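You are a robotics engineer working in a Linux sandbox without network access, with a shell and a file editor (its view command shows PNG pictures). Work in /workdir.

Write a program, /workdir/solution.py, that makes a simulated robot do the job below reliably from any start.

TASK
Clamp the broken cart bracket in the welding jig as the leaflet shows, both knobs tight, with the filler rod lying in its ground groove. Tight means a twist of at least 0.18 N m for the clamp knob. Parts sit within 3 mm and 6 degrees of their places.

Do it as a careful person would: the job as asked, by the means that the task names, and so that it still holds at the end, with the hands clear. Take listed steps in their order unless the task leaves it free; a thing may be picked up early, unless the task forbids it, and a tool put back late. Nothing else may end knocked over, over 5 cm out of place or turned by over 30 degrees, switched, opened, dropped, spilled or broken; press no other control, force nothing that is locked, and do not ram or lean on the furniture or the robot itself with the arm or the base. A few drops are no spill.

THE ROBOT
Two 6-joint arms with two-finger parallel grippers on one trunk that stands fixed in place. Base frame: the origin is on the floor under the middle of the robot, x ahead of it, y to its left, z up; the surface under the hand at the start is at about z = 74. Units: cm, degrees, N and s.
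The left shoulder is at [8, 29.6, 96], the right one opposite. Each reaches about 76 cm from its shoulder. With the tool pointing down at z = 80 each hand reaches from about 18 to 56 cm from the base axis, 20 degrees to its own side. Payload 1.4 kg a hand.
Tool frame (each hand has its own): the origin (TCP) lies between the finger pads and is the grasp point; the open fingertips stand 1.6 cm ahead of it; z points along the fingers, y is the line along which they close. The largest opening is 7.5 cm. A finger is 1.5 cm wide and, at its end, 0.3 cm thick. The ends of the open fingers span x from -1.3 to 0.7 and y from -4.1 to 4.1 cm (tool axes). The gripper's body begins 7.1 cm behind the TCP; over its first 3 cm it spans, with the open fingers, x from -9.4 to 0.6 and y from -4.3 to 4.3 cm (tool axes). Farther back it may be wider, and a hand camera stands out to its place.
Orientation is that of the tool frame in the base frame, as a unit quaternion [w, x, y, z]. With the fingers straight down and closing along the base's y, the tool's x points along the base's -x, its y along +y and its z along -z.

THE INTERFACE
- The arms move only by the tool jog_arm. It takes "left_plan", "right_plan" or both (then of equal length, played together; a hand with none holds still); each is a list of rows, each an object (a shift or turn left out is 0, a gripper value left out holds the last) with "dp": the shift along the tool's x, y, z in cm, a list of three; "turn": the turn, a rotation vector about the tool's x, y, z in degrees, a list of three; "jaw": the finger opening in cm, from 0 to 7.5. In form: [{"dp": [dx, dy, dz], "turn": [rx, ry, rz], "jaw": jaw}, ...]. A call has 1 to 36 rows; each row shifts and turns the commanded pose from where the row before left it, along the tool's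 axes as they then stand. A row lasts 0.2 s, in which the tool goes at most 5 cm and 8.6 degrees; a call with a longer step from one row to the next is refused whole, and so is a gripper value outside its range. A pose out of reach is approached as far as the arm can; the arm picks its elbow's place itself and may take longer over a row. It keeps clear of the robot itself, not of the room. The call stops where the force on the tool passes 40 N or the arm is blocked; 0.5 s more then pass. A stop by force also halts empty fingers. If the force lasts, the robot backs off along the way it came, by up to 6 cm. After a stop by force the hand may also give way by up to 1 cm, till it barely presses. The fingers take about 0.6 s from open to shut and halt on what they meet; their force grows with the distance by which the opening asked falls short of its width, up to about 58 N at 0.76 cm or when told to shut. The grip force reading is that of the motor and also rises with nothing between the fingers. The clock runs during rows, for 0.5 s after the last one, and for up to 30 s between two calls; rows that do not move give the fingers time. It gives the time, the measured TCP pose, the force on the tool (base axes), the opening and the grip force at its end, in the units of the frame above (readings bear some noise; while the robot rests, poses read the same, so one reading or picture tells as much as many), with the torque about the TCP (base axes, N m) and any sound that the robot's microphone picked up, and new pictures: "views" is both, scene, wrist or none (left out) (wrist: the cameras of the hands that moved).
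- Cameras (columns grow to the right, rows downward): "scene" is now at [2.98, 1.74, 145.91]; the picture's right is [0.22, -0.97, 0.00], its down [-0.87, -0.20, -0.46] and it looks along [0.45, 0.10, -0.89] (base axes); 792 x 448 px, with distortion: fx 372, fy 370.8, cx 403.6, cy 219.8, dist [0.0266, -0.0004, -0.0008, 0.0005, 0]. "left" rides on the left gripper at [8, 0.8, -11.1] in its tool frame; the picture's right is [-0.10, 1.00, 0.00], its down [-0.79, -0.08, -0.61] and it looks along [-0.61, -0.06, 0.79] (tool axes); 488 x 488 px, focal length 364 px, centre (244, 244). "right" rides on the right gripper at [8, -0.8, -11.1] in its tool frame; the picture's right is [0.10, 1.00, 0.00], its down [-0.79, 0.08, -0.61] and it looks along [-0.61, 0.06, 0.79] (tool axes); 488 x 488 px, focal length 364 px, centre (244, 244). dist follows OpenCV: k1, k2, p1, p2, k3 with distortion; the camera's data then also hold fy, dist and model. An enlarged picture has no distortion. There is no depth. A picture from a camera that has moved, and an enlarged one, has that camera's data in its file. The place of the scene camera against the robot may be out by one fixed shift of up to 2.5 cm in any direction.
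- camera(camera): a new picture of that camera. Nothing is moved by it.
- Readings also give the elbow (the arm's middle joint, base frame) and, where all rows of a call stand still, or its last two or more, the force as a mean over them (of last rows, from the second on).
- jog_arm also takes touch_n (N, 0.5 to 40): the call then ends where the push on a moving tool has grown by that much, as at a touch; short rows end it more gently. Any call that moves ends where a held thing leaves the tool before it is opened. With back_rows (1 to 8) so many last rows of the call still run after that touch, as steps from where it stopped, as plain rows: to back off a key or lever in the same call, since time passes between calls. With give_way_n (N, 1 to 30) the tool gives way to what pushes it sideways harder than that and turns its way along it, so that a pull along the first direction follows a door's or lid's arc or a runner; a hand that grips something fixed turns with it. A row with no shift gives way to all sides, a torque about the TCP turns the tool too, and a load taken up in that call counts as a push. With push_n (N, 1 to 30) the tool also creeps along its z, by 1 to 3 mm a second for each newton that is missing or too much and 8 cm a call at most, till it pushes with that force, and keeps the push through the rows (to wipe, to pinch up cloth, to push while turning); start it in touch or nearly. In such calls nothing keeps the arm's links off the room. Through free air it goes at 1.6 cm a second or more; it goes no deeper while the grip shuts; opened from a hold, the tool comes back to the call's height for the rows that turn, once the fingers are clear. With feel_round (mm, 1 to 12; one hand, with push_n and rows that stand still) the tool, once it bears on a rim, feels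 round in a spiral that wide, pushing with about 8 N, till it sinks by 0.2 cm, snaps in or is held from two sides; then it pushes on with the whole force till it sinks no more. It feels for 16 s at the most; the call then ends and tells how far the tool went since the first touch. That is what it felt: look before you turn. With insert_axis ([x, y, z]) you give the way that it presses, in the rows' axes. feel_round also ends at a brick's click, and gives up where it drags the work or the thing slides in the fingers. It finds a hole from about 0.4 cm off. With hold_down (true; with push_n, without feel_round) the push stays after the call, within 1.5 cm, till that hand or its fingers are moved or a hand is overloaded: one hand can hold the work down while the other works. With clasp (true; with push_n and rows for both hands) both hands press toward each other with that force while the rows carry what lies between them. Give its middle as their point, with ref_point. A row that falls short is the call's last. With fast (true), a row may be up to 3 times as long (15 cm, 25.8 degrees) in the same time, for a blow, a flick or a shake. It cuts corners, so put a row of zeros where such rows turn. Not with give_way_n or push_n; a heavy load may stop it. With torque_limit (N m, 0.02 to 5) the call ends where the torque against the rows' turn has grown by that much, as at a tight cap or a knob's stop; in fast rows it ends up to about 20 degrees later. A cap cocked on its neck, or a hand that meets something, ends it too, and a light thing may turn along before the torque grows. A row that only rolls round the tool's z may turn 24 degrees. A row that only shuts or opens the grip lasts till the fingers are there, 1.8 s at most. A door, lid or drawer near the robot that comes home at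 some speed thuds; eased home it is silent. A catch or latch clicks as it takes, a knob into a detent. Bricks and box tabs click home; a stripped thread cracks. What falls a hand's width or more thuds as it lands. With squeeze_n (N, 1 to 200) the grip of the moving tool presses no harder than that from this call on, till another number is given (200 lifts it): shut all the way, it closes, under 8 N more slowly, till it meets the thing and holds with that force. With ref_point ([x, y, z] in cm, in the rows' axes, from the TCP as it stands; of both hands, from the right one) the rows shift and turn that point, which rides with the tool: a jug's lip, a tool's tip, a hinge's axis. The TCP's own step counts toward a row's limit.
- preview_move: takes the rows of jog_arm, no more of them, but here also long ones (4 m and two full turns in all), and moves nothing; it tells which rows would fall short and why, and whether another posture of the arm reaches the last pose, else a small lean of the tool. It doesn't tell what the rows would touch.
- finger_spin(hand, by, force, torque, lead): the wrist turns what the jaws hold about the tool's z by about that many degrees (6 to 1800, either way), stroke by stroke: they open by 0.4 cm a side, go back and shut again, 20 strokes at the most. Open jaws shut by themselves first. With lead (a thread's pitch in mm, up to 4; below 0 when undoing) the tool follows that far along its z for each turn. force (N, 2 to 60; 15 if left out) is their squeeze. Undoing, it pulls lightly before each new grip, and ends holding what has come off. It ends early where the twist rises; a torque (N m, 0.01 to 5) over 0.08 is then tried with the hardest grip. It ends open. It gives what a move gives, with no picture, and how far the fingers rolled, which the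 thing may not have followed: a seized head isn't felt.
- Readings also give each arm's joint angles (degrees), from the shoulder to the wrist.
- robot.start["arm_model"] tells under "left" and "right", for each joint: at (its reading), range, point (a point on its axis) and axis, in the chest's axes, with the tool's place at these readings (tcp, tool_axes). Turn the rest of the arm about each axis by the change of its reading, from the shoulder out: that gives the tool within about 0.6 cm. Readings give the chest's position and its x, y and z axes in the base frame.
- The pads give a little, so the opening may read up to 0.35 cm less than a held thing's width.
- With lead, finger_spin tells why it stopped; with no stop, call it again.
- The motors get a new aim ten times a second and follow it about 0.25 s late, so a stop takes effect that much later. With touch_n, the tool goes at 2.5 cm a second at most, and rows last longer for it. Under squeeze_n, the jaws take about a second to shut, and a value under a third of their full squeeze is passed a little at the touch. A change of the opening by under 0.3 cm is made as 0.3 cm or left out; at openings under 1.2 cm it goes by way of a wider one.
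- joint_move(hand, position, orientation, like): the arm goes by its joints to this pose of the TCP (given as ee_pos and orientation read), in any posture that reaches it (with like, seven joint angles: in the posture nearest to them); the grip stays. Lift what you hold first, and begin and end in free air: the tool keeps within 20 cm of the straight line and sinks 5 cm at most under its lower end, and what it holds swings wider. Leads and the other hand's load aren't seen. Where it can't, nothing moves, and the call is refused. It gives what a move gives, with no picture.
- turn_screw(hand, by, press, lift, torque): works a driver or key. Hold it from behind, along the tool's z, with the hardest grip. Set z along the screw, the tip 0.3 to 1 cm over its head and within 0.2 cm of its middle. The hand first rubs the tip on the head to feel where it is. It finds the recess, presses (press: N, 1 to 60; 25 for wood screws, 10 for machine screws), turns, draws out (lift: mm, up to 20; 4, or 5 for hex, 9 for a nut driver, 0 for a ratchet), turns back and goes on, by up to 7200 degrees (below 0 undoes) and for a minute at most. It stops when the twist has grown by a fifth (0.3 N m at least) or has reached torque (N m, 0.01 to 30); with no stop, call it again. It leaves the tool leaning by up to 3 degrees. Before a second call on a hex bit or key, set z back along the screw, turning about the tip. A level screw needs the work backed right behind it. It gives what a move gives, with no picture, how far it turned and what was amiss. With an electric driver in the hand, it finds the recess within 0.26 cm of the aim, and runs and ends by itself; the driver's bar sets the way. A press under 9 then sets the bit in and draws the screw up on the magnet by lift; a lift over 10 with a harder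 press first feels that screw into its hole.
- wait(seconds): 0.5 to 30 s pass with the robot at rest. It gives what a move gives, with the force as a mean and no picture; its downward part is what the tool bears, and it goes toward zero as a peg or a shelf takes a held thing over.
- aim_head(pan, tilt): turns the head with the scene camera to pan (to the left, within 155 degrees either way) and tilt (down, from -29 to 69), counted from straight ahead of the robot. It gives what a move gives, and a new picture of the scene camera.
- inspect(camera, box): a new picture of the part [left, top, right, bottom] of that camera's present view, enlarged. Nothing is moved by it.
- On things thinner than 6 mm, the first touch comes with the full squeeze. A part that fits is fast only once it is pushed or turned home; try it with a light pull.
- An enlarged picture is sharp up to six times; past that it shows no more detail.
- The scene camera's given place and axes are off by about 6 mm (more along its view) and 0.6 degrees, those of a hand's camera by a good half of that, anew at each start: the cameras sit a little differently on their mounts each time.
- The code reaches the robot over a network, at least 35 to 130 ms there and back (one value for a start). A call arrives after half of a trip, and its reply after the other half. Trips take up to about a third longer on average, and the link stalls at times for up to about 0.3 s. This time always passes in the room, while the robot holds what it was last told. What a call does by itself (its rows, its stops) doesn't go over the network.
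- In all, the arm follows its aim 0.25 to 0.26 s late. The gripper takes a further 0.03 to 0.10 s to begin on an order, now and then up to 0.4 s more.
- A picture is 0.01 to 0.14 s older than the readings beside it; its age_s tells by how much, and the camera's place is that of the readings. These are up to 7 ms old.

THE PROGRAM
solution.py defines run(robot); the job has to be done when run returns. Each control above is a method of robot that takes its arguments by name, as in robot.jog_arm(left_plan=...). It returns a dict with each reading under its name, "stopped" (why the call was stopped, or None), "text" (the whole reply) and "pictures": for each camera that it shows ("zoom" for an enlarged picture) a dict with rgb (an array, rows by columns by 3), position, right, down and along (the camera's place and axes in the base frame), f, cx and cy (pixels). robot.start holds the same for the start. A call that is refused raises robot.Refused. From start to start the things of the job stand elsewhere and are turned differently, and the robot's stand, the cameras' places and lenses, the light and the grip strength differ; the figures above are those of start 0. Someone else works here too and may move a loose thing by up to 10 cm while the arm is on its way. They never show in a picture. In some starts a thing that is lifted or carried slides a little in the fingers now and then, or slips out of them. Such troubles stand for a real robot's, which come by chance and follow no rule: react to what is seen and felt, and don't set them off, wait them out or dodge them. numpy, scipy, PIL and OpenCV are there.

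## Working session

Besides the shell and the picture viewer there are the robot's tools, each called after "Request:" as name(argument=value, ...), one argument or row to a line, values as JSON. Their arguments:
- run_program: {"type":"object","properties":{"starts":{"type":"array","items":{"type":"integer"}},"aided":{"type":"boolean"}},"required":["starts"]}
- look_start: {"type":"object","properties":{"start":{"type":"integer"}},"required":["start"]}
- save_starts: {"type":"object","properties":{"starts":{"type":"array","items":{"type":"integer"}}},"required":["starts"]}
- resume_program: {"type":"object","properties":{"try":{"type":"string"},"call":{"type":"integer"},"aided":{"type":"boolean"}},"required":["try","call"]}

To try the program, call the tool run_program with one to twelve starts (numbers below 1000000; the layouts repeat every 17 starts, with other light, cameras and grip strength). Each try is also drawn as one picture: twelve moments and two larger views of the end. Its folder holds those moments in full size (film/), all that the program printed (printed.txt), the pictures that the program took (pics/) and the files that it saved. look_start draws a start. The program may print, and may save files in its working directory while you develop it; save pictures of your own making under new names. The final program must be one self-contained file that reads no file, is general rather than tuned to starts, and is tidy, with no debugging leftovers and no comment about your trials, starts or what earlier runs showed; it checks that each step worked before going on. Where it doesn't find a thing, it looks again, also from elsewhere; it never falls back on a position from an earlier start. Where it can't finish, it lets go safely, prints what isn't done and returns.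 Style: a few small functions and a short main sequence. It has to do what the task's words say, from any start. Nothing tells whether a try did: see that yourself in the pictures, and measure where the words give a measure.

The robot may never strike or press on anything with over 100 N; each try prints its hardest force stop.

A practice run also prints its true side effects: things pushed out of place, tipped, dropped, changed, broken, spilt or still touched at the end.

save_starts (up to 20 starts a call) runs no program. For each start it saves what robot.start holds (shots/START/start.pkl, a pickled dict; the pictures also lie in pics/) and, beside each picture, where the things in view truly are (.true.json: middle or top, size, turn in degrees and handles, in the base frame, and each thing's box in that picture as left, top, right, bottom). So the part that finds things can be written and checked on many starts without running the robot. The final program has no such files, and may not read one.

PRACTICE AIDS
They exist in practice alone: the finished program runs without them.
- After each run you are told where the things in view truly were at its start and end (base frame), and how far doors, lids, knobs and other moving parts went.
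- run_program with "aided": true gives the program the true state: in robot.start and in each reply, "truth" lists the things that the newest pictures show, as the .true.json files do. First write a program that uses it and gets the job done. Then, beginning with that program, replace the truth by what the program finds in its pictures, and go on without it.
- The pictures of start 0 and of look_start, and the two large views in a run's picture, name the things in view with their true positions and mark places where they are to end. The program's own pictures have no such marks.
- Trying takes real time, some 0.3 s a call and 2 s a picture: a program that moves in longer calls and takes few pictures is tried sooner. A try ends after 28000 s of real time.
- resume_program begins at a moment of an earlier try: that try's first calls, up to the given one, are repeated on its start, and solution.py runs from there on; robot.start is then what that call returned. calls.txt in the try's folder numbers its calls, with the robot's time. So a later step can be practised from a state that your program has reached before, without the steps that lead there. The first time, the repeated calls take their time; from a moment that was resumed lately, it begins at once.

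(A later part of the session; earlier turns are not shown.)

```bash
cd /workdir; ls; wc -l src/*
```

```text
build.py
dbg.py
dev.py
e1.py
ed.py
final.py
mont.py
old
pics
res.py
runs
shots
solution.py
src
st.py
st2.py
start0
t1.py
t10.py
t11.py
t12.py
t13.py
t14.py
t15.py
t16.py
t17.py
t18.py
t19.py
t2.py
t20.py
t21.py
t22.py
t23.py
t24.py
t25.py
t26.py
t27.py
t28.py
t29.py
t3.py
t30.py
t31.py
t32.py
t33.py
t34.py
t35.py
t36.py
t37.py
t38.py
t39.py
t4.py
t5.py
t6.py
t7.py
t8.py
t9.py
v
x1.py
x10.py
x2.py
x3.py
x4.py
x5.py
x6.py
x7.py
x8.py
x9.py
  110 src/a_math.py
   97 src/b_shapes.py
  139 src/c_parts.py
  173 src/d_vision.py
   99 src/e_survey.py
  182 src/f_arm.py
  154 src/g_bench.py
  250 src/h_plan.py
  206 src/i_handle.py
   62 src/j_knob.py
   84 src/k_hunt.py
  163 src/l_main.py
 1719 total
```

```bash
cd /workdir; cat src/l_main.py; cat src/k_hunt.py
```

```text
# ---------------------------------------------------------------- the job

def withdraw(bench, arm):
    arm.nudge(raised(arm.pose, 4))
    go_home(bench, arm)


def in_place(thing, T, goal):
    period, limit = PERIOD.get(thing.kind, 360), 0.22 if thing.kind == "rod" else 0.3
    askew = abs((heading(T) - heading(goal) + period / 2) % period - period / 2) if period > 90 else 0
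    return norm(T[:3, 3] - goal[:3, 3]) < limit and T[2, 2] > np.cos(np.radians(5)) and askew < 5


def seated(bench, thing):
    """Whether a part shows in its place, to the head and to the hands."""
    SNAP('seated', bench, thing)
    middle, fixture = bench.jig[:3, 3] + 2 * UP, bench.fixture(thing).at(bench.jig)
    views = [eye.look(middle, 20) for eye in (bench, *bench.arms)]
    views = [view for view in views if on_jig(bench, view, 2.5)]
    starts = [thing.pose @ flat(x) for x in (np.linspace(-1.2, 1.2, 9) if thing.kind == "rod" else [0])]
    fits = [fit(thing.shape, T, views, spread(2, 0.3), 0.5, fixture) for T in starts]
    seen, score, _ = max(fits, key=lambda result: result[1])
    DBG('SEATED', thing.kind, score, motion_between(thing.pose, seen), views=views, shapes=[fixture, thing.shape.at(seen)])
    return score > 0.5 and in_place(thing, seen, thing.pose)


def candidates(bench, kind):
    """The loose parts of a kind that are seen. One that has gone astray comes first."""
    bench.survey()
    things = [thing for thing in bench.things if thing.kind == kind and not thing.placed]
    for thing in things:
        if thing.astray():
            hunt(bench, thing)
            if thing.seen:
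                return [thing]
    for thing in things:
        if not any(thing.seen for thing in things) and not thing.astray():
            hunt(bench, thing.seat[0] if thing.seat else thing)
    if not any(thing.seen for thing in things):
        raise Trouble(f"no {kind} is to be seen")
    return [thing for thing in things if thing.seen]


def next_move(bench, things, goals, rise):
    """The best move with one of these things. One that is hard to get at is looked at closely first."""
    move = min((Planner(bench, thing).plan(goals, rise) for thing in things), key=lambda move: move.cost)
    thing = move.thing or things[0]
    if (move.cost > 10 or len(thing.failed) > 1) and not thing.examined and not thing.seat:
        hunt(bench, thing)
        move = Planner(bench, thing).plan(goals, rise) if thing.seen else Move(np.inf)
    if move.cost == np.inf:
        raise Trouble(f"the {thing.kind} is out of reach")
    return move


def carry(bench, move, goal, entry):
    """Pick a part up, and set it down for a new grasp or put it in. Gives whether it is in its place."""
    arm, thing = move.arm, move.thing
    thing.failed.append((arm, move.grasp))
    pick(bench, move)
    if not move.final:
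        put_down(bench, arm, move.end)
    elif thing.kind == "knob":
        start_thread(bench, arm, move.end, entry)
        thing.pose = move.end
        return True
    else:
        place(bench, arm, move.end, entry)
        thing.pose = goal
    thing.failed.pop()
    withdraw(bench, arm)
    return move.final and seated(bench, thing)


def advance(bench, kind, goal, entry):
    """Make the best next move for a step of the leaflet. Gives the move once the part is in its place."""
    things, goals = candidates(bench, kind), goal_poses(bench, kind, goal)
    SNAP('plan', bench, kind, goal, entry, big=True)
    first, goal, entry = things[0], bench.jig @ goal, TABLE + entry - goals[0][2, 3]
    if kind != "knob" and in_place(first, first.pose, goal):
        return Move(0, first)
    if kind == "rod" and (abs(apply(inv(goal), first.pose[:3, 3])) < (1.2, 0.2, 0.2)).all():
        DBG('STEP slide', '-', goal[:3, 3] - first.pose[:3, 3])
        withdraw(bench, slide(bench, first, goal))
        return Move(0, first) if seated(bench, first) else None
    move = next_move(bench, things, goals, entry + 1.5)
    if move.grasp is None:
        DBG('STEP push', move.arm.name, move.cost, tool_numbers(move.thing.pose @ move.start), move.end[:3, 3] - move.thing.pose[:3, 3])
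        push(bench, move)
        return withdraw(bench, move.arm)
    DBG('STEP', kind, move.arm.name, move.cost, tool_numbers(move.thing.pose @ move.start), tool_numbers(move.end @ move.grasp), 'twist', norm(motion_between(move.start, move.grasp)[:3]), move.grasp[:3, 3], move.opening)
    return move if carry(bench, move, goal, entry) else None


def set_aside(bench, arm):
    """Put what a hand holds on the nearest free spot, or else on what is under it."""
    planner, grasp = Planner(bench, arm.load), inv(arm.load.hold)
    spots = planner.spots(True)
    costs = planner.costs(spots @ grasp, np.full(len(spots), arm.opening), 3)[bench.arms.index(arm)]
    costs += 5 * (spots[:, 2, 2] < 0.9) + norm(spots[:, :3, 3] - arm.pose[:3, 3]) / 20
    for k in np.argsort(costs)[:20]:
        if costs[k] < np.inf and confirmed(arm, spots[k] @ grasp, arm.opening + 1.5):
            return put_down(bench, arm, spots[k])
    lower(arm, arm.pose[2, 3] - TABLE)
    arm.load.pose = arm.pose @ arm.load.hold
    arm.grip(arm.opening + 1.5)


def clear_hands(bench):
    """Set down what a hand still holds, and bring both hands out of the way."""
    for arm, _ in itertools.product(bench.arms, range(3)):
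        try:
            if arm.load:
                set_aside(bench, arm)
            if norm(motion_between(arm.pose, arm.home)[3:]) > 5:
                arm.grip(arm.opening + 1)
                withdraw(bench, arm)
        except (Trouble, bench.robot.Refused) as trouble:
            DBG('TROUBLE in clearing', trouble)
            continue


def bring_in(bench, kind, goal, entry):
    """Get a part into its place, with fresh tries where something goes wrong. Gives the last move."""
    troubles = []
    for _ in range(14):
        try:
            move = advance(bench, kind, goal, entry)
            if move:
                return move
        except (Trouble, bench.robot.Refused) as trouble:
            DBG('TROUBLE', trouble)
            troubles.append(str(trouble))
            if len(troubles) > 6 or troubles.count(troubles[-1]) > 3:
                raise
            clear_hands(bench)
    raise Trouble(f"the {kind} does not get into its place")


def carry_out(bench, kind, goal, entry):
    move = bring_in(bench, kind, goal, entry)
    if kind == "knob":
        tighten(bench, move.arm, move.thing, move.grasp)
        withdraw(bench, move.arm)
    move.thing.placed, move.thing.pose = True, flat(*(bench.jig @ goal)[:3, 3], heading(move.thing.pose))


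@logged
def run(robot):
    bench, steps = Bench(robot), list(STEPS)
    try:
        for arm in bench.arms:
            arm.move(arm.home, rest=4)
        bench.find_jig()
        for arm in bench.arms:
            calibrate(bench, arm)
        while steps:
            carry_out(bench, *steps[0])
            steps.pop(0)
        print("Done.")
    except (Trouble, robot.Refused) as trouble:
        clear_hands(bench)
        print(f"Not done ({trouble}):", ", ".join(kind for kind, _, _ in steps))
# ---------------------------------------------------------------- what has fallen or is missing

def close_views(bench, thing, place):
    """Pictures of a place: from the head, and from two sides from the nearer hand."""
    side = int(place[1] < 0)
    arm, planner, views = bench.arms[side], Planner(bench, thing), [bench.look(place, 20)]
    for turns in ((35, 15, 0), (-35, -15)):
        tools = np.array([arm.viewpoint(place, bearing(place - arm.base) + turn, tilt, 27)
                          for turn in turns for tilt in (15, -5, 30, -25, 45)])
        tools = tools[room(widened(bench.clutter, 4), tools, BODY) > 0]
        for T in tools[planner.costs(tools, np.zeros(len(tools)), 1)[side] < 5]:
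            if confirmed(arm, T, 7.5) and route(bench, arm, T):
                travel(bench, arm, T, jaw=7.5, rest=8)
                views.append(arm.look())
                break
    go_home(bench, arm)
    for view in views * int(norm(place - bench.jig[:3, 3]) < 16):
        on_jig(bench, view, 1.5)
    return views


def guesses(thing, shape, view, place, reach):
    """Poses that explain a picture, for each way in which the thing may lie and for several heights."""
    eye = view.camera[:3, 3]
    for rest in rests(thing.kind):
        found = [T for _, T in search(shape.at(rest), 360, view, place[:2], reach)]
        for T in found[:1] + [T for T in found if abs(T - found[0]).max() > 0.7][:1]:
            sight = eye - T[:3, 3]
            yield from (pose(sight * height / sight[2]) @ T @ rest for height in (0, 1.5, 3, 4.5))


def examine(bench, thing, place, clues):
    """The merit and the pose of the best match for a thing that lies in any way near a place."""
    shape, scene, views = bench.filled(thing), bench.scene(thing), close_views(bench, thing, place)
    SNAP('examine', bench, thing, place, [(view.camera, view.screen) for view in views], big=True)
    heights, points = height_map(scene), surface(shape, 0.7)

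    def gaps(T):
        return np.subtract(*sample(heights, T[None], points))[0]

    def possible(T, slack):
        return (gaps(T).min() < slack and apply(T, points)[:, 2].min() > TABLE - slack
                and all(norm((T - twin.pose)[:3, 3]) > 1 for twin in bench.twins(thing)))

    def merit(T, score):
        cells = bench.table.covered_by(shape.at(T))
        return score + 0.2 if clues[cells].sum() > cells.sum() / 4 else score - (gaps(T) < -0.3).mean()

    starts = [T for view, reach in zip(views, (3, 6)) for T in guesses(thing, shape, view, place, reach)]
    starts += [thing.pose] * (thing.pose is not None)
    fits = [fuse(shape, T, views, spread([8, 8, 4], 1), 1.5, scene) for T in starts if possible(T, 1.2)]
    best, T = max(((merit(T, score), T) for T, score in fits if possible(T, 0.7)), key=lambda pair: pair[0], default=(0, None))
    if best:
        DBG('   examined', thing.kind, place, best, T[:3, 3], T[2, :3], gaps(T).min(), len(fits), views=views, shapes=[shape.at(T)])
        if norm(motion_between(T, levelled(thing.kind, T))[:3]) < 5:
            T = levelled(thing.kind, T)
        T = raised(T, max(-gaps(T).min() * (gaps(T).min() > -0.2), TABLE - apply(T, points)[:, 2].min()))
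    return best, T


def clues_to(bench, thing):
    """The cells in which a thing may show: what is unexplained or, once it has been seen, its place and what is new."""
    table = bench.table
    clues = ~table.bare & ~grown(table.covered_by(bench.scene(thing)), 0.4)
    if thing.sighting:
        T, colours = thing.sighting
        clues = clues & table.changed(bench.first_colours) | table.changed(colours) | table.covered_by(thing.shape.at(T))
    hands = sum(((fingers(0) + fingers(7.5) + PALM).at(arm.home) for arm in bench.arms), Shape())
    twins = sum((twin.shape.at(twin.pose) for twin in bench.twins(thing)), Shape())
    return clues & table.top & ~grown(table.covered_by(hands), 5) & ~table.covered_by(twins)


def hunt(bench, thing):
    """Look closely at the clues to a thing, then where it was last, then at the jig."""
    last = (bench.jig if thing.pose is None else thing.pose @ pose(thing.shape.middle()))[:2, 3]
    clues = clues_to(bench, thing)
    spots = bench.table.spots(clues & ~bench.table.bare, 2, 0 if thing.sighting else 0.35)
    visited, best = [], (0.64, None)
    for place in sorted(spots, key=lambda spot: norm(spot - last))[:6] + [last, bench.jig[:2, 3]]:
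        if best[0] < 0.78 and all(norm(place - other) > 3 for other in visited):
            visited.append(place)
            best = max(best, examine(bench, thing, np.r_[place, TABLE + 1], clues), key=lambda pair: pair[0])
    bench.record(thing, best[1])
    thing.examined, bench.clutter = True, bench.table.clutter(bench.taken())
```

```bash
cd /workdir; cat src/h_plan.py; cat src/i_handle.py
```

```text
# ---------------------------------------------------------------- planning

TALL = TABLE + 20
PINCH = np.array([-0.15, 0, 1.1])
# The hand comes to `start` in the thing's frame, where the thing spans that much, and holds it with `grasp`.
Move = collections.namedtuple("Move", "cost thing arm start span opening grasp width end final", defaults=[None] * 9)


def surface(shape, spacing):
    """Points all over the solids of a shape."""
    points = np.vstack([a + share * (corners - a) for corners, _ in shape.solids
                        for a in corners for share in np.linspace(0, 0.5, 7)])
    points = np.vstack([shape.corners(), points])
    return points[np.unique((points / spacing).round(), axis=0, return_index=True)[1]]


def widened(heights, distance):
    size = 2 * round(distance / CELL) + 1
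    return cv2.dilate(heights, cv2.getStructuringElement(cv2.MORPH_ELLIPSE, (size, size)))


def sample(heights, poses, points):
    """For each pose and each of its points: the point's height, and the height of what stands there."""
    places = poses[:, :3, :3] @ points.T + poses[:, :3, 3:]
    cells = [np.clip(((places[:, k] - CORNER[k]) / CELL + 0.5).astype(int), 0, heights.shape[k] - 1) for k in (0, 1)]
    return places[:, 2], heights[cells[0], cells[1]]


def room(heights, poses, points):
    return np.subtract(*sample(heights, poses, points)).min(1)


def shifted(poses, shifts):
    poses = poses.copy()
    poses[:, :3, 3] += shifts
    return poses


BODY = surface(PALM + CAMERA_BOX, 3)
TIPS = {s: surface(finger, 0.7) for s, finger in FINGERS.items()}


def finger_room(heights, tools, openings):
    return np.minimum(*(room(heights, shifted(tools, s * np.c_[openings] / 2 * tools[:, :3, 1]), tips)
                        for s, tips in TIPS.items()))


def centred(tools, shape):
    """Tool poses shifted to the middle of what lies between their fingers, and its width; inf if the palm hits."""
    x, y, z = ((shape.edges[::2, :3] - tools[:, None, :3, 3]) @ tools[:, :3, :3]).T
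    between = (z < 1.7) & (x < 0.7) & (x > 0.728 * z - 2)
    low, high = np.where(between, y, 9).min(0), np.where(between, y, -9).max(0)
    hit = ((z < -4.5) & (x < 1.2) | (z < -8.5)).any(0) | (high < low)
    return shifted(tools, np.c_[low + high] / 2 * tools[:, :3, 1]), np.where(hit, np.inf, high - low)


def pinching(point, yaw, tilt):
    """The tool pose that pinches a point over the ground, with the fingertips a little lower."""
    T = tool((0, 0, 0), yaw, tilt)
    height = max(point[2] - 0.75, 0.05) - apply(T, FINGERS[1].corners())[:, 2].min()
    return pose((*(point - apply(T, PINCH))[:2], height)) @ T


@functools.cache
def grasps_for(kind, fallen):
    """Tool poses in a part's frame, with their widths and prices, for each way in which it may lie."""
    rows = []
    for rest, (point, axis, price) in itertools.product(rests(kind, fallen), GRIPS[kind]):
        closing = rest[:3, :3] @ axis
        if abs(closing[2]) < 0.1:
            grasps = [inv(rest) @ pinching(apply(rest, np.array(point)), bearing(closing) + side, tilt)
                      for side in (-90, 90) for tilt in (*range(-40, 56, 5), 58)]
            grasps, widths = centred(np.array(grasps), SHAPES[kind])
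            rows += [(grasp, width, price) for grasp, width in zip(grasps, widths) if width < widths.min() + 0.1]
    return [np.array(column) for column in zip(*rows)]


class Planner:
    """Chooses the hand and the grasp for a thing, from what the arms reach and what stands in the way.

    A table of costs has a row for each arm and a column for each grasp.
    """

    def __init__(self, bench, thing):
        self.bench, self.thing, self.points = bench, thing, surface(thing.shape, 0.7)
        self.heights = {distance: widened(bench.heights(thing), distance) for distance in (0.25, 0.75, 1.5)}
        own = thing.seen and grown(cells_under(apply(thing.pose, self.points)), 2.5)
        free = (self.heights[0.25] < TABLE + 0.1) & (bench.table.bare | own)
        self.free = cv2.distanceTransform(free.astype(np.uint8), cv2.DIST_L2, 3) * CELL

    def costs(self, tools, widths, rises):
        """The table for these tool poses, which the hand comes down to from that much higher."""
        table = np.full((2, len(tools)), np.inf)
        rows = np.flatnonzero((tools[:, 2, 2] < -0.17) & (abs(tools[:, 2, 1]) < 0.45) & (widths < 6.5))
        rows = rows[finger_room(self.heights[0.25], tools[rows], widths[rows] + 0.5) > -0.05]
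        rows = rows[room(self.heights[0.75], tools[rows], BODY) > 0.25]
        if len(rows):
            tools, above = tools[rows], shifted(tools, np.c_[rises] * UP)[rows]
            spare = np.array([np.minimum(arm.spare(tools), arm.spare(above)) for arm in self.bench.arms])
            table[:, rows] = (np.where(spare > 0.3, 4 * np.exp(-abs(spare) / 1.5), np.inf)
                              + ((np.degrees(np.arcsin(-tools[:, 2, 0])) - 18) / 42) ** 2
                              + 0.7 * (finger_room(self.heights[0.75], tools, widths[rows] + 0.5) < -0.05)
                              + 1.0 * (room(self.heights[1.5], tools, BODY) < 1.5)
                              + 0.2 * np.maximum(20 - (tools[:, 0, :3] @ BODY.T).min(1) - tools[:, 0, 3], 0))
        return table

    def lying_costs(self, T, tools=None, widths=None):
        """The table for the thing lying at a pose: with its grasps, or with these tool poses."""
        tools, widths = (T @ self.grasps, self.widths) if tools is None else (tools, widths)
        return self.costs(tools, widths, apply(T, self.points)[:, 2].max() + 4 - tools[:, 2, 3])

    def goal_costs(self, goal, rise):
        turns = (0, -STROKE / 2, -STROKE) if self.thing.kind == "knob" else (0,)
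        tables = [self.costs(goal @ flat(yaw=turn) @ self.grasps, self.widths, rise) for turn in turns]
        steep = abs((goal @ self.grasps)[:, 2, 0]) > 0.83
        return np.where(steep, np.inf, np.max(tables, axis=0))

    def spots(self, fallen):
        """Poses on free parts of the table in which the thing could be put down."""
        good = (self.free > 3) & (abs(CELLS - (40, 0)) < (17, 36)).all(-1)
        places = CELLS[good][np.argsort(-self.free[good])]
        places = places[np.unique(places // 10, axis=0, return_index=True)[1]]
        yaws = range(0, 360 if fallen else PERIOD.get(self.thing.kind, 360), 30)
        spots = np.reshape([flat(*place, TABLE, yaw) @ rest for rest in rests(self.thing.kind, fallen)
                            for place in places for yaw in yaws], (-1, 4, 4))
        return spots[sample(self.free, spots, self.points)[1].min(1) > 1.5]

    def onward(self, spots, goal_table):
        """For each spot, the table for putting the thing down there and for all the moves that follow."""
        tables = np.array([self.lying_costs(spot) for spot in spots])
        tables += 3 * (spots[:, 2, 2, None, None] < 0.9)
        ends = goal_table
        for _ in range(3):
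            onward = tables + 2 + (tables + self.prices + ends).min((1, 2), keepdims=True)
            ends = np.minimum(goal_table, onward.min(0))
        return onward

    def starts(self, twist):
        """The tool poses, spans and table for taking the thing with fingers that twist it round as they close."""
        T = self.thing.pose
        tools = T @ self.grasps
        twisted = flat(yaw=twist) @ tools
        tools, spans = centred(shifted(twisted, ((tools - twisted) @ np.r_[PINCH, 1])[:, :3]), self.thing.shape.at(T))
        table = self.lying_costs(T, tools, spans + 0.5 * bool(twist)) + self.prices + abs(twist) / 10
        if twist:
            table[:, room(self.heights[0.25], tools @ np.linalg.inv(self.grasps), self.points) < -0.3] = np.inf
        return tools, spans, table

    def cheapest(self, twists, ends, tables, final):
        """The best move to one of these ends that the arm confirms it can reach."""
        tools, spans, starts = map(np.array, zip(*map(self.starts, twists)))
        for _ in range(80):
            totals = starts.min(0) + tables.min(0)
            side, k = np.unravel_index(totals.argmin(), totals.shape)
            arm, t, n = self.bench.arms[side], starts[:, side, k].argmin(), tables[:, side, k].argmin()
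            if totals[side, k] == np.inf:
                break
            openings = spans[t, k] + np.array([0.7, 1.2, 1.8])
            opening = openings[(finger_room(self.heights[0.25], tools[t, [k] * 2], openings[1:]) > -0.05).sum()]
            if not confirmed(arm, tools[t, k], opening):
                starts[t, side, k] = np.inf
            elif not confirmed(arm, ends[n] @ self.grasps[k], self.widths[k] + 1.5):
                tables[n, side, k] = np.inf
            else:
                return Move(totals[side, k], self.thing, arm, inv(self.thing.pose) @ tools[t, k], spans[t, k],
                            opening, self.grasps[k], self.widths[k], ends[n], final)
        return Move(np.inf)

    def push(self, turn, remaining):
        """The best move that pushes the thing one way with shut fingers, to where they can take it."""
        T, middle = self.thing.pose, self.thing.shape.middle()
        way, points = flat(yaw=heading(T) + turn)[:3, 0], apply(T, self.points)
        path = np.array([pose(length * way) @ T for length in range(1, 6)])
        if (room(-widened(-self.heights[0.25], 0.5), path, self.points).min() > -0.3
                and sample(self.free * ~grown(~self.bench.table.top, 3), path, middle[None])[1][-1] > 0.7):
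            tools = np.array([raised(pinching(np.r_[apply(T, middle)[:2], 1.05], bearing(way) + yaw, tilt), TABLE)
                              for yaw in range(0, 360, 90) for tilt in (0, 15, 30)])
            tips = np.array([apply(each, np.vstack(list(TIPS.values()))) for each in tools])
            front = np.where(tips[..., 2] < points[:, 2].max() + 0.3, tips @ way, -np.inf).max(1)
            tools = shifted(tools, np.outer((points @ way).min() - 0.5 - front, way))
            table = np.maximum(*(self.costs(shifted(tools, length * way), np.zeros(len(tools)), 5) for length in (0, 5.5)))
            table += 3 + bool(turn % 90) + (self.lying_costs(path[-1]) + self.prices + remaining).min()
            for side, k in zip(*np.unravel_index(table.argsort(None)[:4], table.shape)):
                if table[side, k] < np.inf and confirmed(self.bench.arms[side], tools[k], 0):
                    return Move(table[side, k], self.thing, self.bench.arms[side], inv(T) @ tools[k], end=path[-1])
        return Move(np.inf)

    def plan(self, goals, rise):
        """The next move toward one of the goals: straight there, to a spot for a new grasp, or a push."""
        fallen = self.thing.pose[2, 2] < 0.9
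        self.grasps, self.widths, prices = grasps_for(self.thing.kind, fallen)
        self.prices = np.array([prices, prices], float)
        for arm, grasp in self.thing.failed:
            self.prices[self.bench.arms.index(arm)] += abs(self.grasps - grasp).max((1, 2)) < 0.3
        tables = np.array([np.where(prices < DEAR, self.goal_costs(goal, rise), np.inf) for goal in goals])
        moves = [self.cheapest([0], goals, tables, True)]
        spots = self.spots(fallen)
        if moves[0].cost > 4.5 and len(spots):
            onward = self.onward(spots, np.min(tables, axis=0))
            moves.append(self.cheapest([0, -15, 15, -30, 30, -45, 45], spots, onward, False))
            if min(move.cost for move in moves) == np.inf and self.thing.pose[2, 3] < TABLE + 3 and not self.thing.seat:
                moves += [self.push(turn, np.min([*tables, *onward], axis=0)) for turn in range(0, 360, 30)]
        return min(moves, key=lambda move: move.cost)


def confirmed(arm, T, opening):
    """Whether the arm's own check lets it come down to a tool pose, with room toward the trunk for this opening."""
    margin = (0.6 + abs(T[0, 1]) * max(opening - arm.opening, 0) / 2) * (T[0, 3] < 38)
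    return arm.reaches([pose((-margin, 0, z)) @ arm.reading_for(T) for z in (4, -0.3)])


def goal_poses(bench, kind, goal):
    """The poses of a part that fill its place, from where the fingers let go of it."""
    yaws = range(0, 36, 12) if kind == "knob" else range(0, 360, 360 if kind == "pin" else PERIOD.get(kind, 360))
    return [bench.jig @ pose(RELEASE.get(kind, 0)) @ goal @ flat(yaw=yaw) for yaw in yaws]


def route(bench, arm, target):
    """The poses of a way up, across and down to a tool pose, around what is too tall to pass over; or None."""
    def between(T, near, far):
        out = (T[:3, 3] - arm.base) * (1, 1, 0)
        return pose(unit(out) * np.clip(norm(out), near, far) - out) @ T

    load = [apply(arm.load.hold, surface(arm.load.shape, 1))] if arm.load else []
    points = np.vstack([BODY, *(tips + 3.75 * s * Y for s, tips in TIPS.items()), *load])
    heights, walls, routes = widened(bench.heights(arm.load), 2.5), widened(bench.clutter, 8), []
    for limits in ((), (30, 54), (34, 47), (36, 40)):
        ends = [arm.pose, *(between(T, *limits) for T in (arm.pose, target) if limits), target]
        path = np.array([T for A, B in zip(ends, ends[1:]) for T in [A, *path_between(A, B, 0.5)]])
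        own, under = sample(heights, path, points)
        cruise = (path[:, 2, 3] + np.where(under < TALL, under + 3 - own, -20).max(1)).max()
        beside_elbow = sample(walls, np.eye(4)[None], posture(arm.side, path)[0][:, 2])[1][0]
        grazes = (((under >= TALL) & (under > own)).any(1) | (beside_elbow >= TALL)).sum()
        routes.append((grazes, [raised(T, max(0, cruise - T[2, 3])) for T in ends] + [target]))
    routes.sort(key=lambda pair: pair[0])
    for grazes, ends in routes:
        DBG('   travel', arm.name, tool_numbers(target), 'hits', grazes, len(ends), 'cruise', ends[-2][2, 3])
        if grazes < routes[0][0] + 5 and arm.reaches(arm.way(ends)):
            return ends


def travel(bench, arm, target, **options):
    ends = route(bench, arm, target)
    if not (ends and arm.move(*ends, **options)):
        raise Trouble(f"the {arm.name} arm did not get to where it should")


def go_home(bench, arm):
    travel(bench, arm, arm.home)
    arm.grip(3)
# ---------------------------------------------------------------- picking up and putting in

def locate(bench, arm, thing, expected, distance):
    """Where a thing shows from the hand, found by way of its holder if it is in one."""
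    slot, shape = (thing.seat[1], bench.filled(thing.seat[0])) if thing.seat else (np.eye(4), thing.shape)
    view, turns = arm.look(), (-8, 0, 8) if distance > 1 else (0,)
    others = Shape() if thing.seat else bench.scene(thing).at(expected @ inv(thing.pose))
    covariance = spread([0.7, 0.7, 3], [distance / 2, distance / 2, 0.3])
    seen, score, _ = sweep(shape, expected @ inv(slot), view, covariance, distance, turns, others)
    DBG('   locate', thing.kind, score, motion_between(expected, seen @ slot), view=view, shapes=[shape.at(seen)])
    if score < 0.3:
        raise Trouble(f"the {thing.kind} is not where it was")
    if thing.seat:
        seen, _, _ = fit(thing.shape, seen @ slot, [view], spread(1, 0.05), 0.2, thing.seat[0].shape.at(seen))
    return seen


def approach(bench, arm, thing, grasp, opening):
    """Bring the hand to a pose in a thing's frame, by sight. Gives the thing's pose."""
    seen = thing.pose
    above = apply(seen, thing.shape.corners())[:, 2].max() - apply(seen @ grasp, FINGERS[1].corners())[:, 2].min()
    travel(bench, arm, raised(seen @ grasp, above + 3), jaw=opening, rest=8)
    for distance, height in ((2.5, above + 0.7), (0.5, 0)):
        seen = locate(bench, arm, thing, seen, distance)
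        arm.nudge(raised(seen @ grasp, height))
    if norm(motion_between(arm.pose, seen @ grasp)[3:]) > 0.15:
        arm.nudge(seen @ grasp)
    return seen


def pick(bench, move):
    arm, thing = move.arm, move.thing
    seen = approach(bench, arm, thing, move.start, move.opening)
    off = motion_between(np.eye(4), inv(arm.pose) @ seen @ move.start)
    thing.hold = moved(np.eye(4), off * (0, 1, 0, 1, 0, 1)) @ inv(move.grasp)
    arm.grip(0)
    thing.seat = None
    DBG('   gripped', arm.opening, move.width, move.span, off, arm.force)
    if not max(move.width - 0.55, 0.2) < arm.opening < max(move.span, move.width) + 0.35:
        arm.grip(move.opening)
        raise Trouble(f"the fingers missed the {thing.kind}")
    arm.load = thing
    arm.nudge(raised(arm.pose, 3))


def push(bench, move):
    approach(bench, move.arm, move.thing, move.start, 0)
    move.arm.nudge(pose(1.2 * (move.end - move.thing.pose)[:3, 3]) @ move.arm.pose, pace=0.15)
    bench.record(move.thing, move.end)


def on_jig(bench, view, distance):
    """Put a picture's camera pose right by the jig in it. Gives whether the jig was seen."""
    seen, score, _ = sweep(bench.fixture(), bench.jig, view, spread(1.5, 1), distance)
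    if score > 0.35:
        view.camera, view.slack = bench.jig @ inv(seen) @ view.camera, 0.05
    else: DBG('      NOT on jig', score, view=view, shapes=[bench.fixture().at(seen)])
    return score > 0.35


def sight_hand(bench, arm, distance=0.5):
    """The true pose of a hand over the jig, and the picture that shows it."""
    view = arm.look()
    if arm.load:
        view.screen += arm.load.shape.at(arm.pose @ arm.load.hold)
    if not (on_jig(bench, view, distance) or on_jig(bench, view, 3)):
        raise Trouble("the hand does not see the jig")
    hand = view.camera @ inv(arm.mount)
    view.screen = (fingers(arm.opening) + PALM).at(hand)
    return hand, view


def measure(bench, arm):
    """Look at a held part over the jig from both hands, to learn its hold. Gives its true pose."""
    SNAP('measure', bench, arm)
    thing = arm.load
    hand, own = sight_hand(bench, arm, 1.5)
    expected, fixture = hand @ thing.hold, bench.fixture().at(bench.jig)
    far = bench.other(arm).look(expected[:3, 3] / 2 + bench.jig[:3, 3] / 2, 20)
    far.screen = own.screen + CAMERA_BOX.at(hand) + thing.shape.at(expected)
    views = [own, far] if on_jig(bench, far, 2.5) else [own]
    far.screen = own.screen + CAMERA_BOX.at(hand)
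    seen, score = fuse(thing.shape, expected, views, spread(2.5, 0.35), 0.9, fixture)
    DBG('   measure', score, 'slid', motion_between(thing.hold, inv(hand) @ seen), 'hand', motion_between(arm.pose, hand), views=views, shapes=[fixture, thing.shape.at(seen)])
    if score < 0.4:
        raise Trouble(f"the {thing.kind} is not seen in the hand")
    thing.hold = inv(hand) @ seen
    return seen


def held_pose(bench, arm):
    return sight_hand(bench, arm)[0] @ arm.load.hold


def line_up(bench, arm, target):
    """Bring a held part to a pose over the jig. Gives its true pose."""
    thing, seen = arm.load, measure(bench, arm)
    lever = 0.5 * norm(thing.shape.corners()[:, :2]).max()
    for k in range(8):
        miss = motion_between(seen, target)
        miss[2] *= PERIOD.get(thing.kind, 360) > 90
        off = norm(miss[3:5]) + lever * np.radians(abs(miss[2]))
        DBG('      miss', miss, off)
        if off < 0.05 + 0.01 * k and abs(miss[5]) < 0.25 and norm(miss[:2]) < 0.8:
            break
        gain = 1 if norm(miss[3:]) > 0.5 else np.r_[0.7, 0.7, 0.8, 0.8, 0.8, 0.4]
        arm.nudge(arm.pose @ thing.hold @ inv(seen) @ moved(seen, gain * miss) @ inv(thing.hold))
        seen = held_pose(bench, arm)
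    return seen


def sink(arm, depth):
    """Lower the aim slowly. Gives by how much the hand stayed behind."""
    start = arm.pose
    if not arm.nudge(raised(start, -depth), start, pace=0.1):
        return np.inf
    DBG('      sink', depth, motion_between(start, arm.pose), arm.force, arm.moment)
    return depth - start[2, 3] + arm.pose[2, 3]


def lower(arm, depth):
    """Sink in small steps, by that much or till the held part bears on something; then ease off."""
    steps, lag = max(int(np.ceil(depth / 0.6)), 1), 0
    for _ in range(steps):
        lag += sink(arm, depth / steps)
        if lag > 0.55:
            break
    if 0.4 < lag < np.inf:
        sink(arm, 0.2 - lag)


def corner_first(bench, arm, over):
    """Dip a corner of the block into the pocket, slide it against the walls and level it there."""
    def tipped(inset, height, share=1):
        corner = bench.jig @ pose(apply(inv(bench.jig) @ over, arm.load.shape.corners()).min(0))
        return corner @ pose((inset, inset, height), rot([9 * share, -5 * share, 0])) @ inv(corner) @ over

    seen = line_up(bench, arm, tipped(0.3, 0.3))
    dipped, cornered, sunk = (arm.pose @ arm.load.hold @ inv(seen) @ T @ inv(arm.load.hold)
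                                  for T in (tipped(0.3, -0.35), tipped(-0.45, -0.35), tipped(-0.4, -0.8, 0)))
    for target, origin in ((dipped, None), (dipped, None), (cornered, dipped), (sunk, cornered)):
        arm.nudge(target, origin, pace=0.1)
        DBG('      corner', motion_between(target, arm.pose), arm.force)


def enter(bench, arm, goal, entry):
    """Start a held part into its place, which it meets this far over the goal. Gives how far is left."""
    kind = arm.load.kind
    hover = pose((-9 * (kind == "rod"), 0, entry + 2.5)) @ goal    # the dark rod shows only before the bright plate
    travel(bench, arm, hover @ inv(arm.load.hold), rest=8)
    if kind == "block":
        corner_first(bench, arm, raised(goal, entry))
    else:
        seen = line_up(bench, arm, raised(goal, entry + 0.4))
        sink(arm, seen[2, 3] - goal[2, 3] - max(entry - 0.7, -0.25))
    seen = held_pose(bench, arm)
    DBG('      at', motion_between(raised(goal, entry), seen))
    return seen[2, 3] - goal[2, 3]


def place(bench, arm, goal, entry):
    """Put a held part into its place, and let go once it is seen to be well in."""
    for _ in range(3):
        depth = enter(bench, arm, goal, entry)
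        if depth < max(entry - 0.25, 0.3):
            lower(arm, depth + 0.1)
            seen = held_pose(bench, arm)
            DBG('      down', motion_between(goal, seen))
            if seen[2, 3] - goal[2, 3] < max(entry / 2, 0.65):
                return arm.grip(arm.opening + 0.9)
    raise Trouble(f"the {arm.load.kind} does not go in")


def slide(bench, rod, goal):
    """Take the rod by its near end, and draw it along its groove. Gives the arm that did it."""
    off = apply(inv(goal), rod.pose[:3, 3])[0]
    start = goal @ flat(min(off, 0) - 2.6, 0, -0.4) @ pinching(np.zeros(3), 0, 22)
    arm = max(bench.arms, key=lambda arm: arm.spare(start))
    travel(bench, arm, raised(start, 3), jaw=2.3, rest=8)
    for height in (1, 0, 0):
        arm.nudge(arm.pose @ inv(sight_hand(bench, arm, 1.5)[0]) @ raised(start, height))
    arm.grip(0)
    end = pose(-off * goal[:3, 0]) @ arm.pose
    for _ in range(2):
        arm.nudge(end, pace=0.1)
        DBG('   slide', arm.opening, motion_between(end, arm.pose), arm.force)
    arm.grip(2.3)
    bench.record(rod, goal)
    return arm


def put_down(bench, arm, spot):
    """Set a held thing on the table."""
    thing = arm.load
    travel(bench, arm, raised(spot, 2) @ inv(thing.hold), rest=6)
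    view = arm.look()
    seen, score = fuse(thing.shape, arm.pose @ thing.hold, [view], spread(2.5, 0.35), 0.9)
    DBG('   put down', score, motion_between(thing.hold, inv(arm.pose) @ seen), view=view, shapes=[thing.shape.at(seen)])
    if score > 0.45:
        thing.hold = inv(arm.pose) @ seen
    spot = levelled(thing.kind, arm.pose @ thing.hold)
    spot = raised(spot, TABLE - apply(spot, thing.shape.corners())[:, 2].min())
    arm.nudge(raised(spot, 0.6) @ inv(thing.hold))
    lower(arm, (arm.pose @ thing.hold)[2, 3] - spot[2, 3] + 0.4)
    arm.grip(arm.opening + 1.5)
    bench.record(thing, spot)
```

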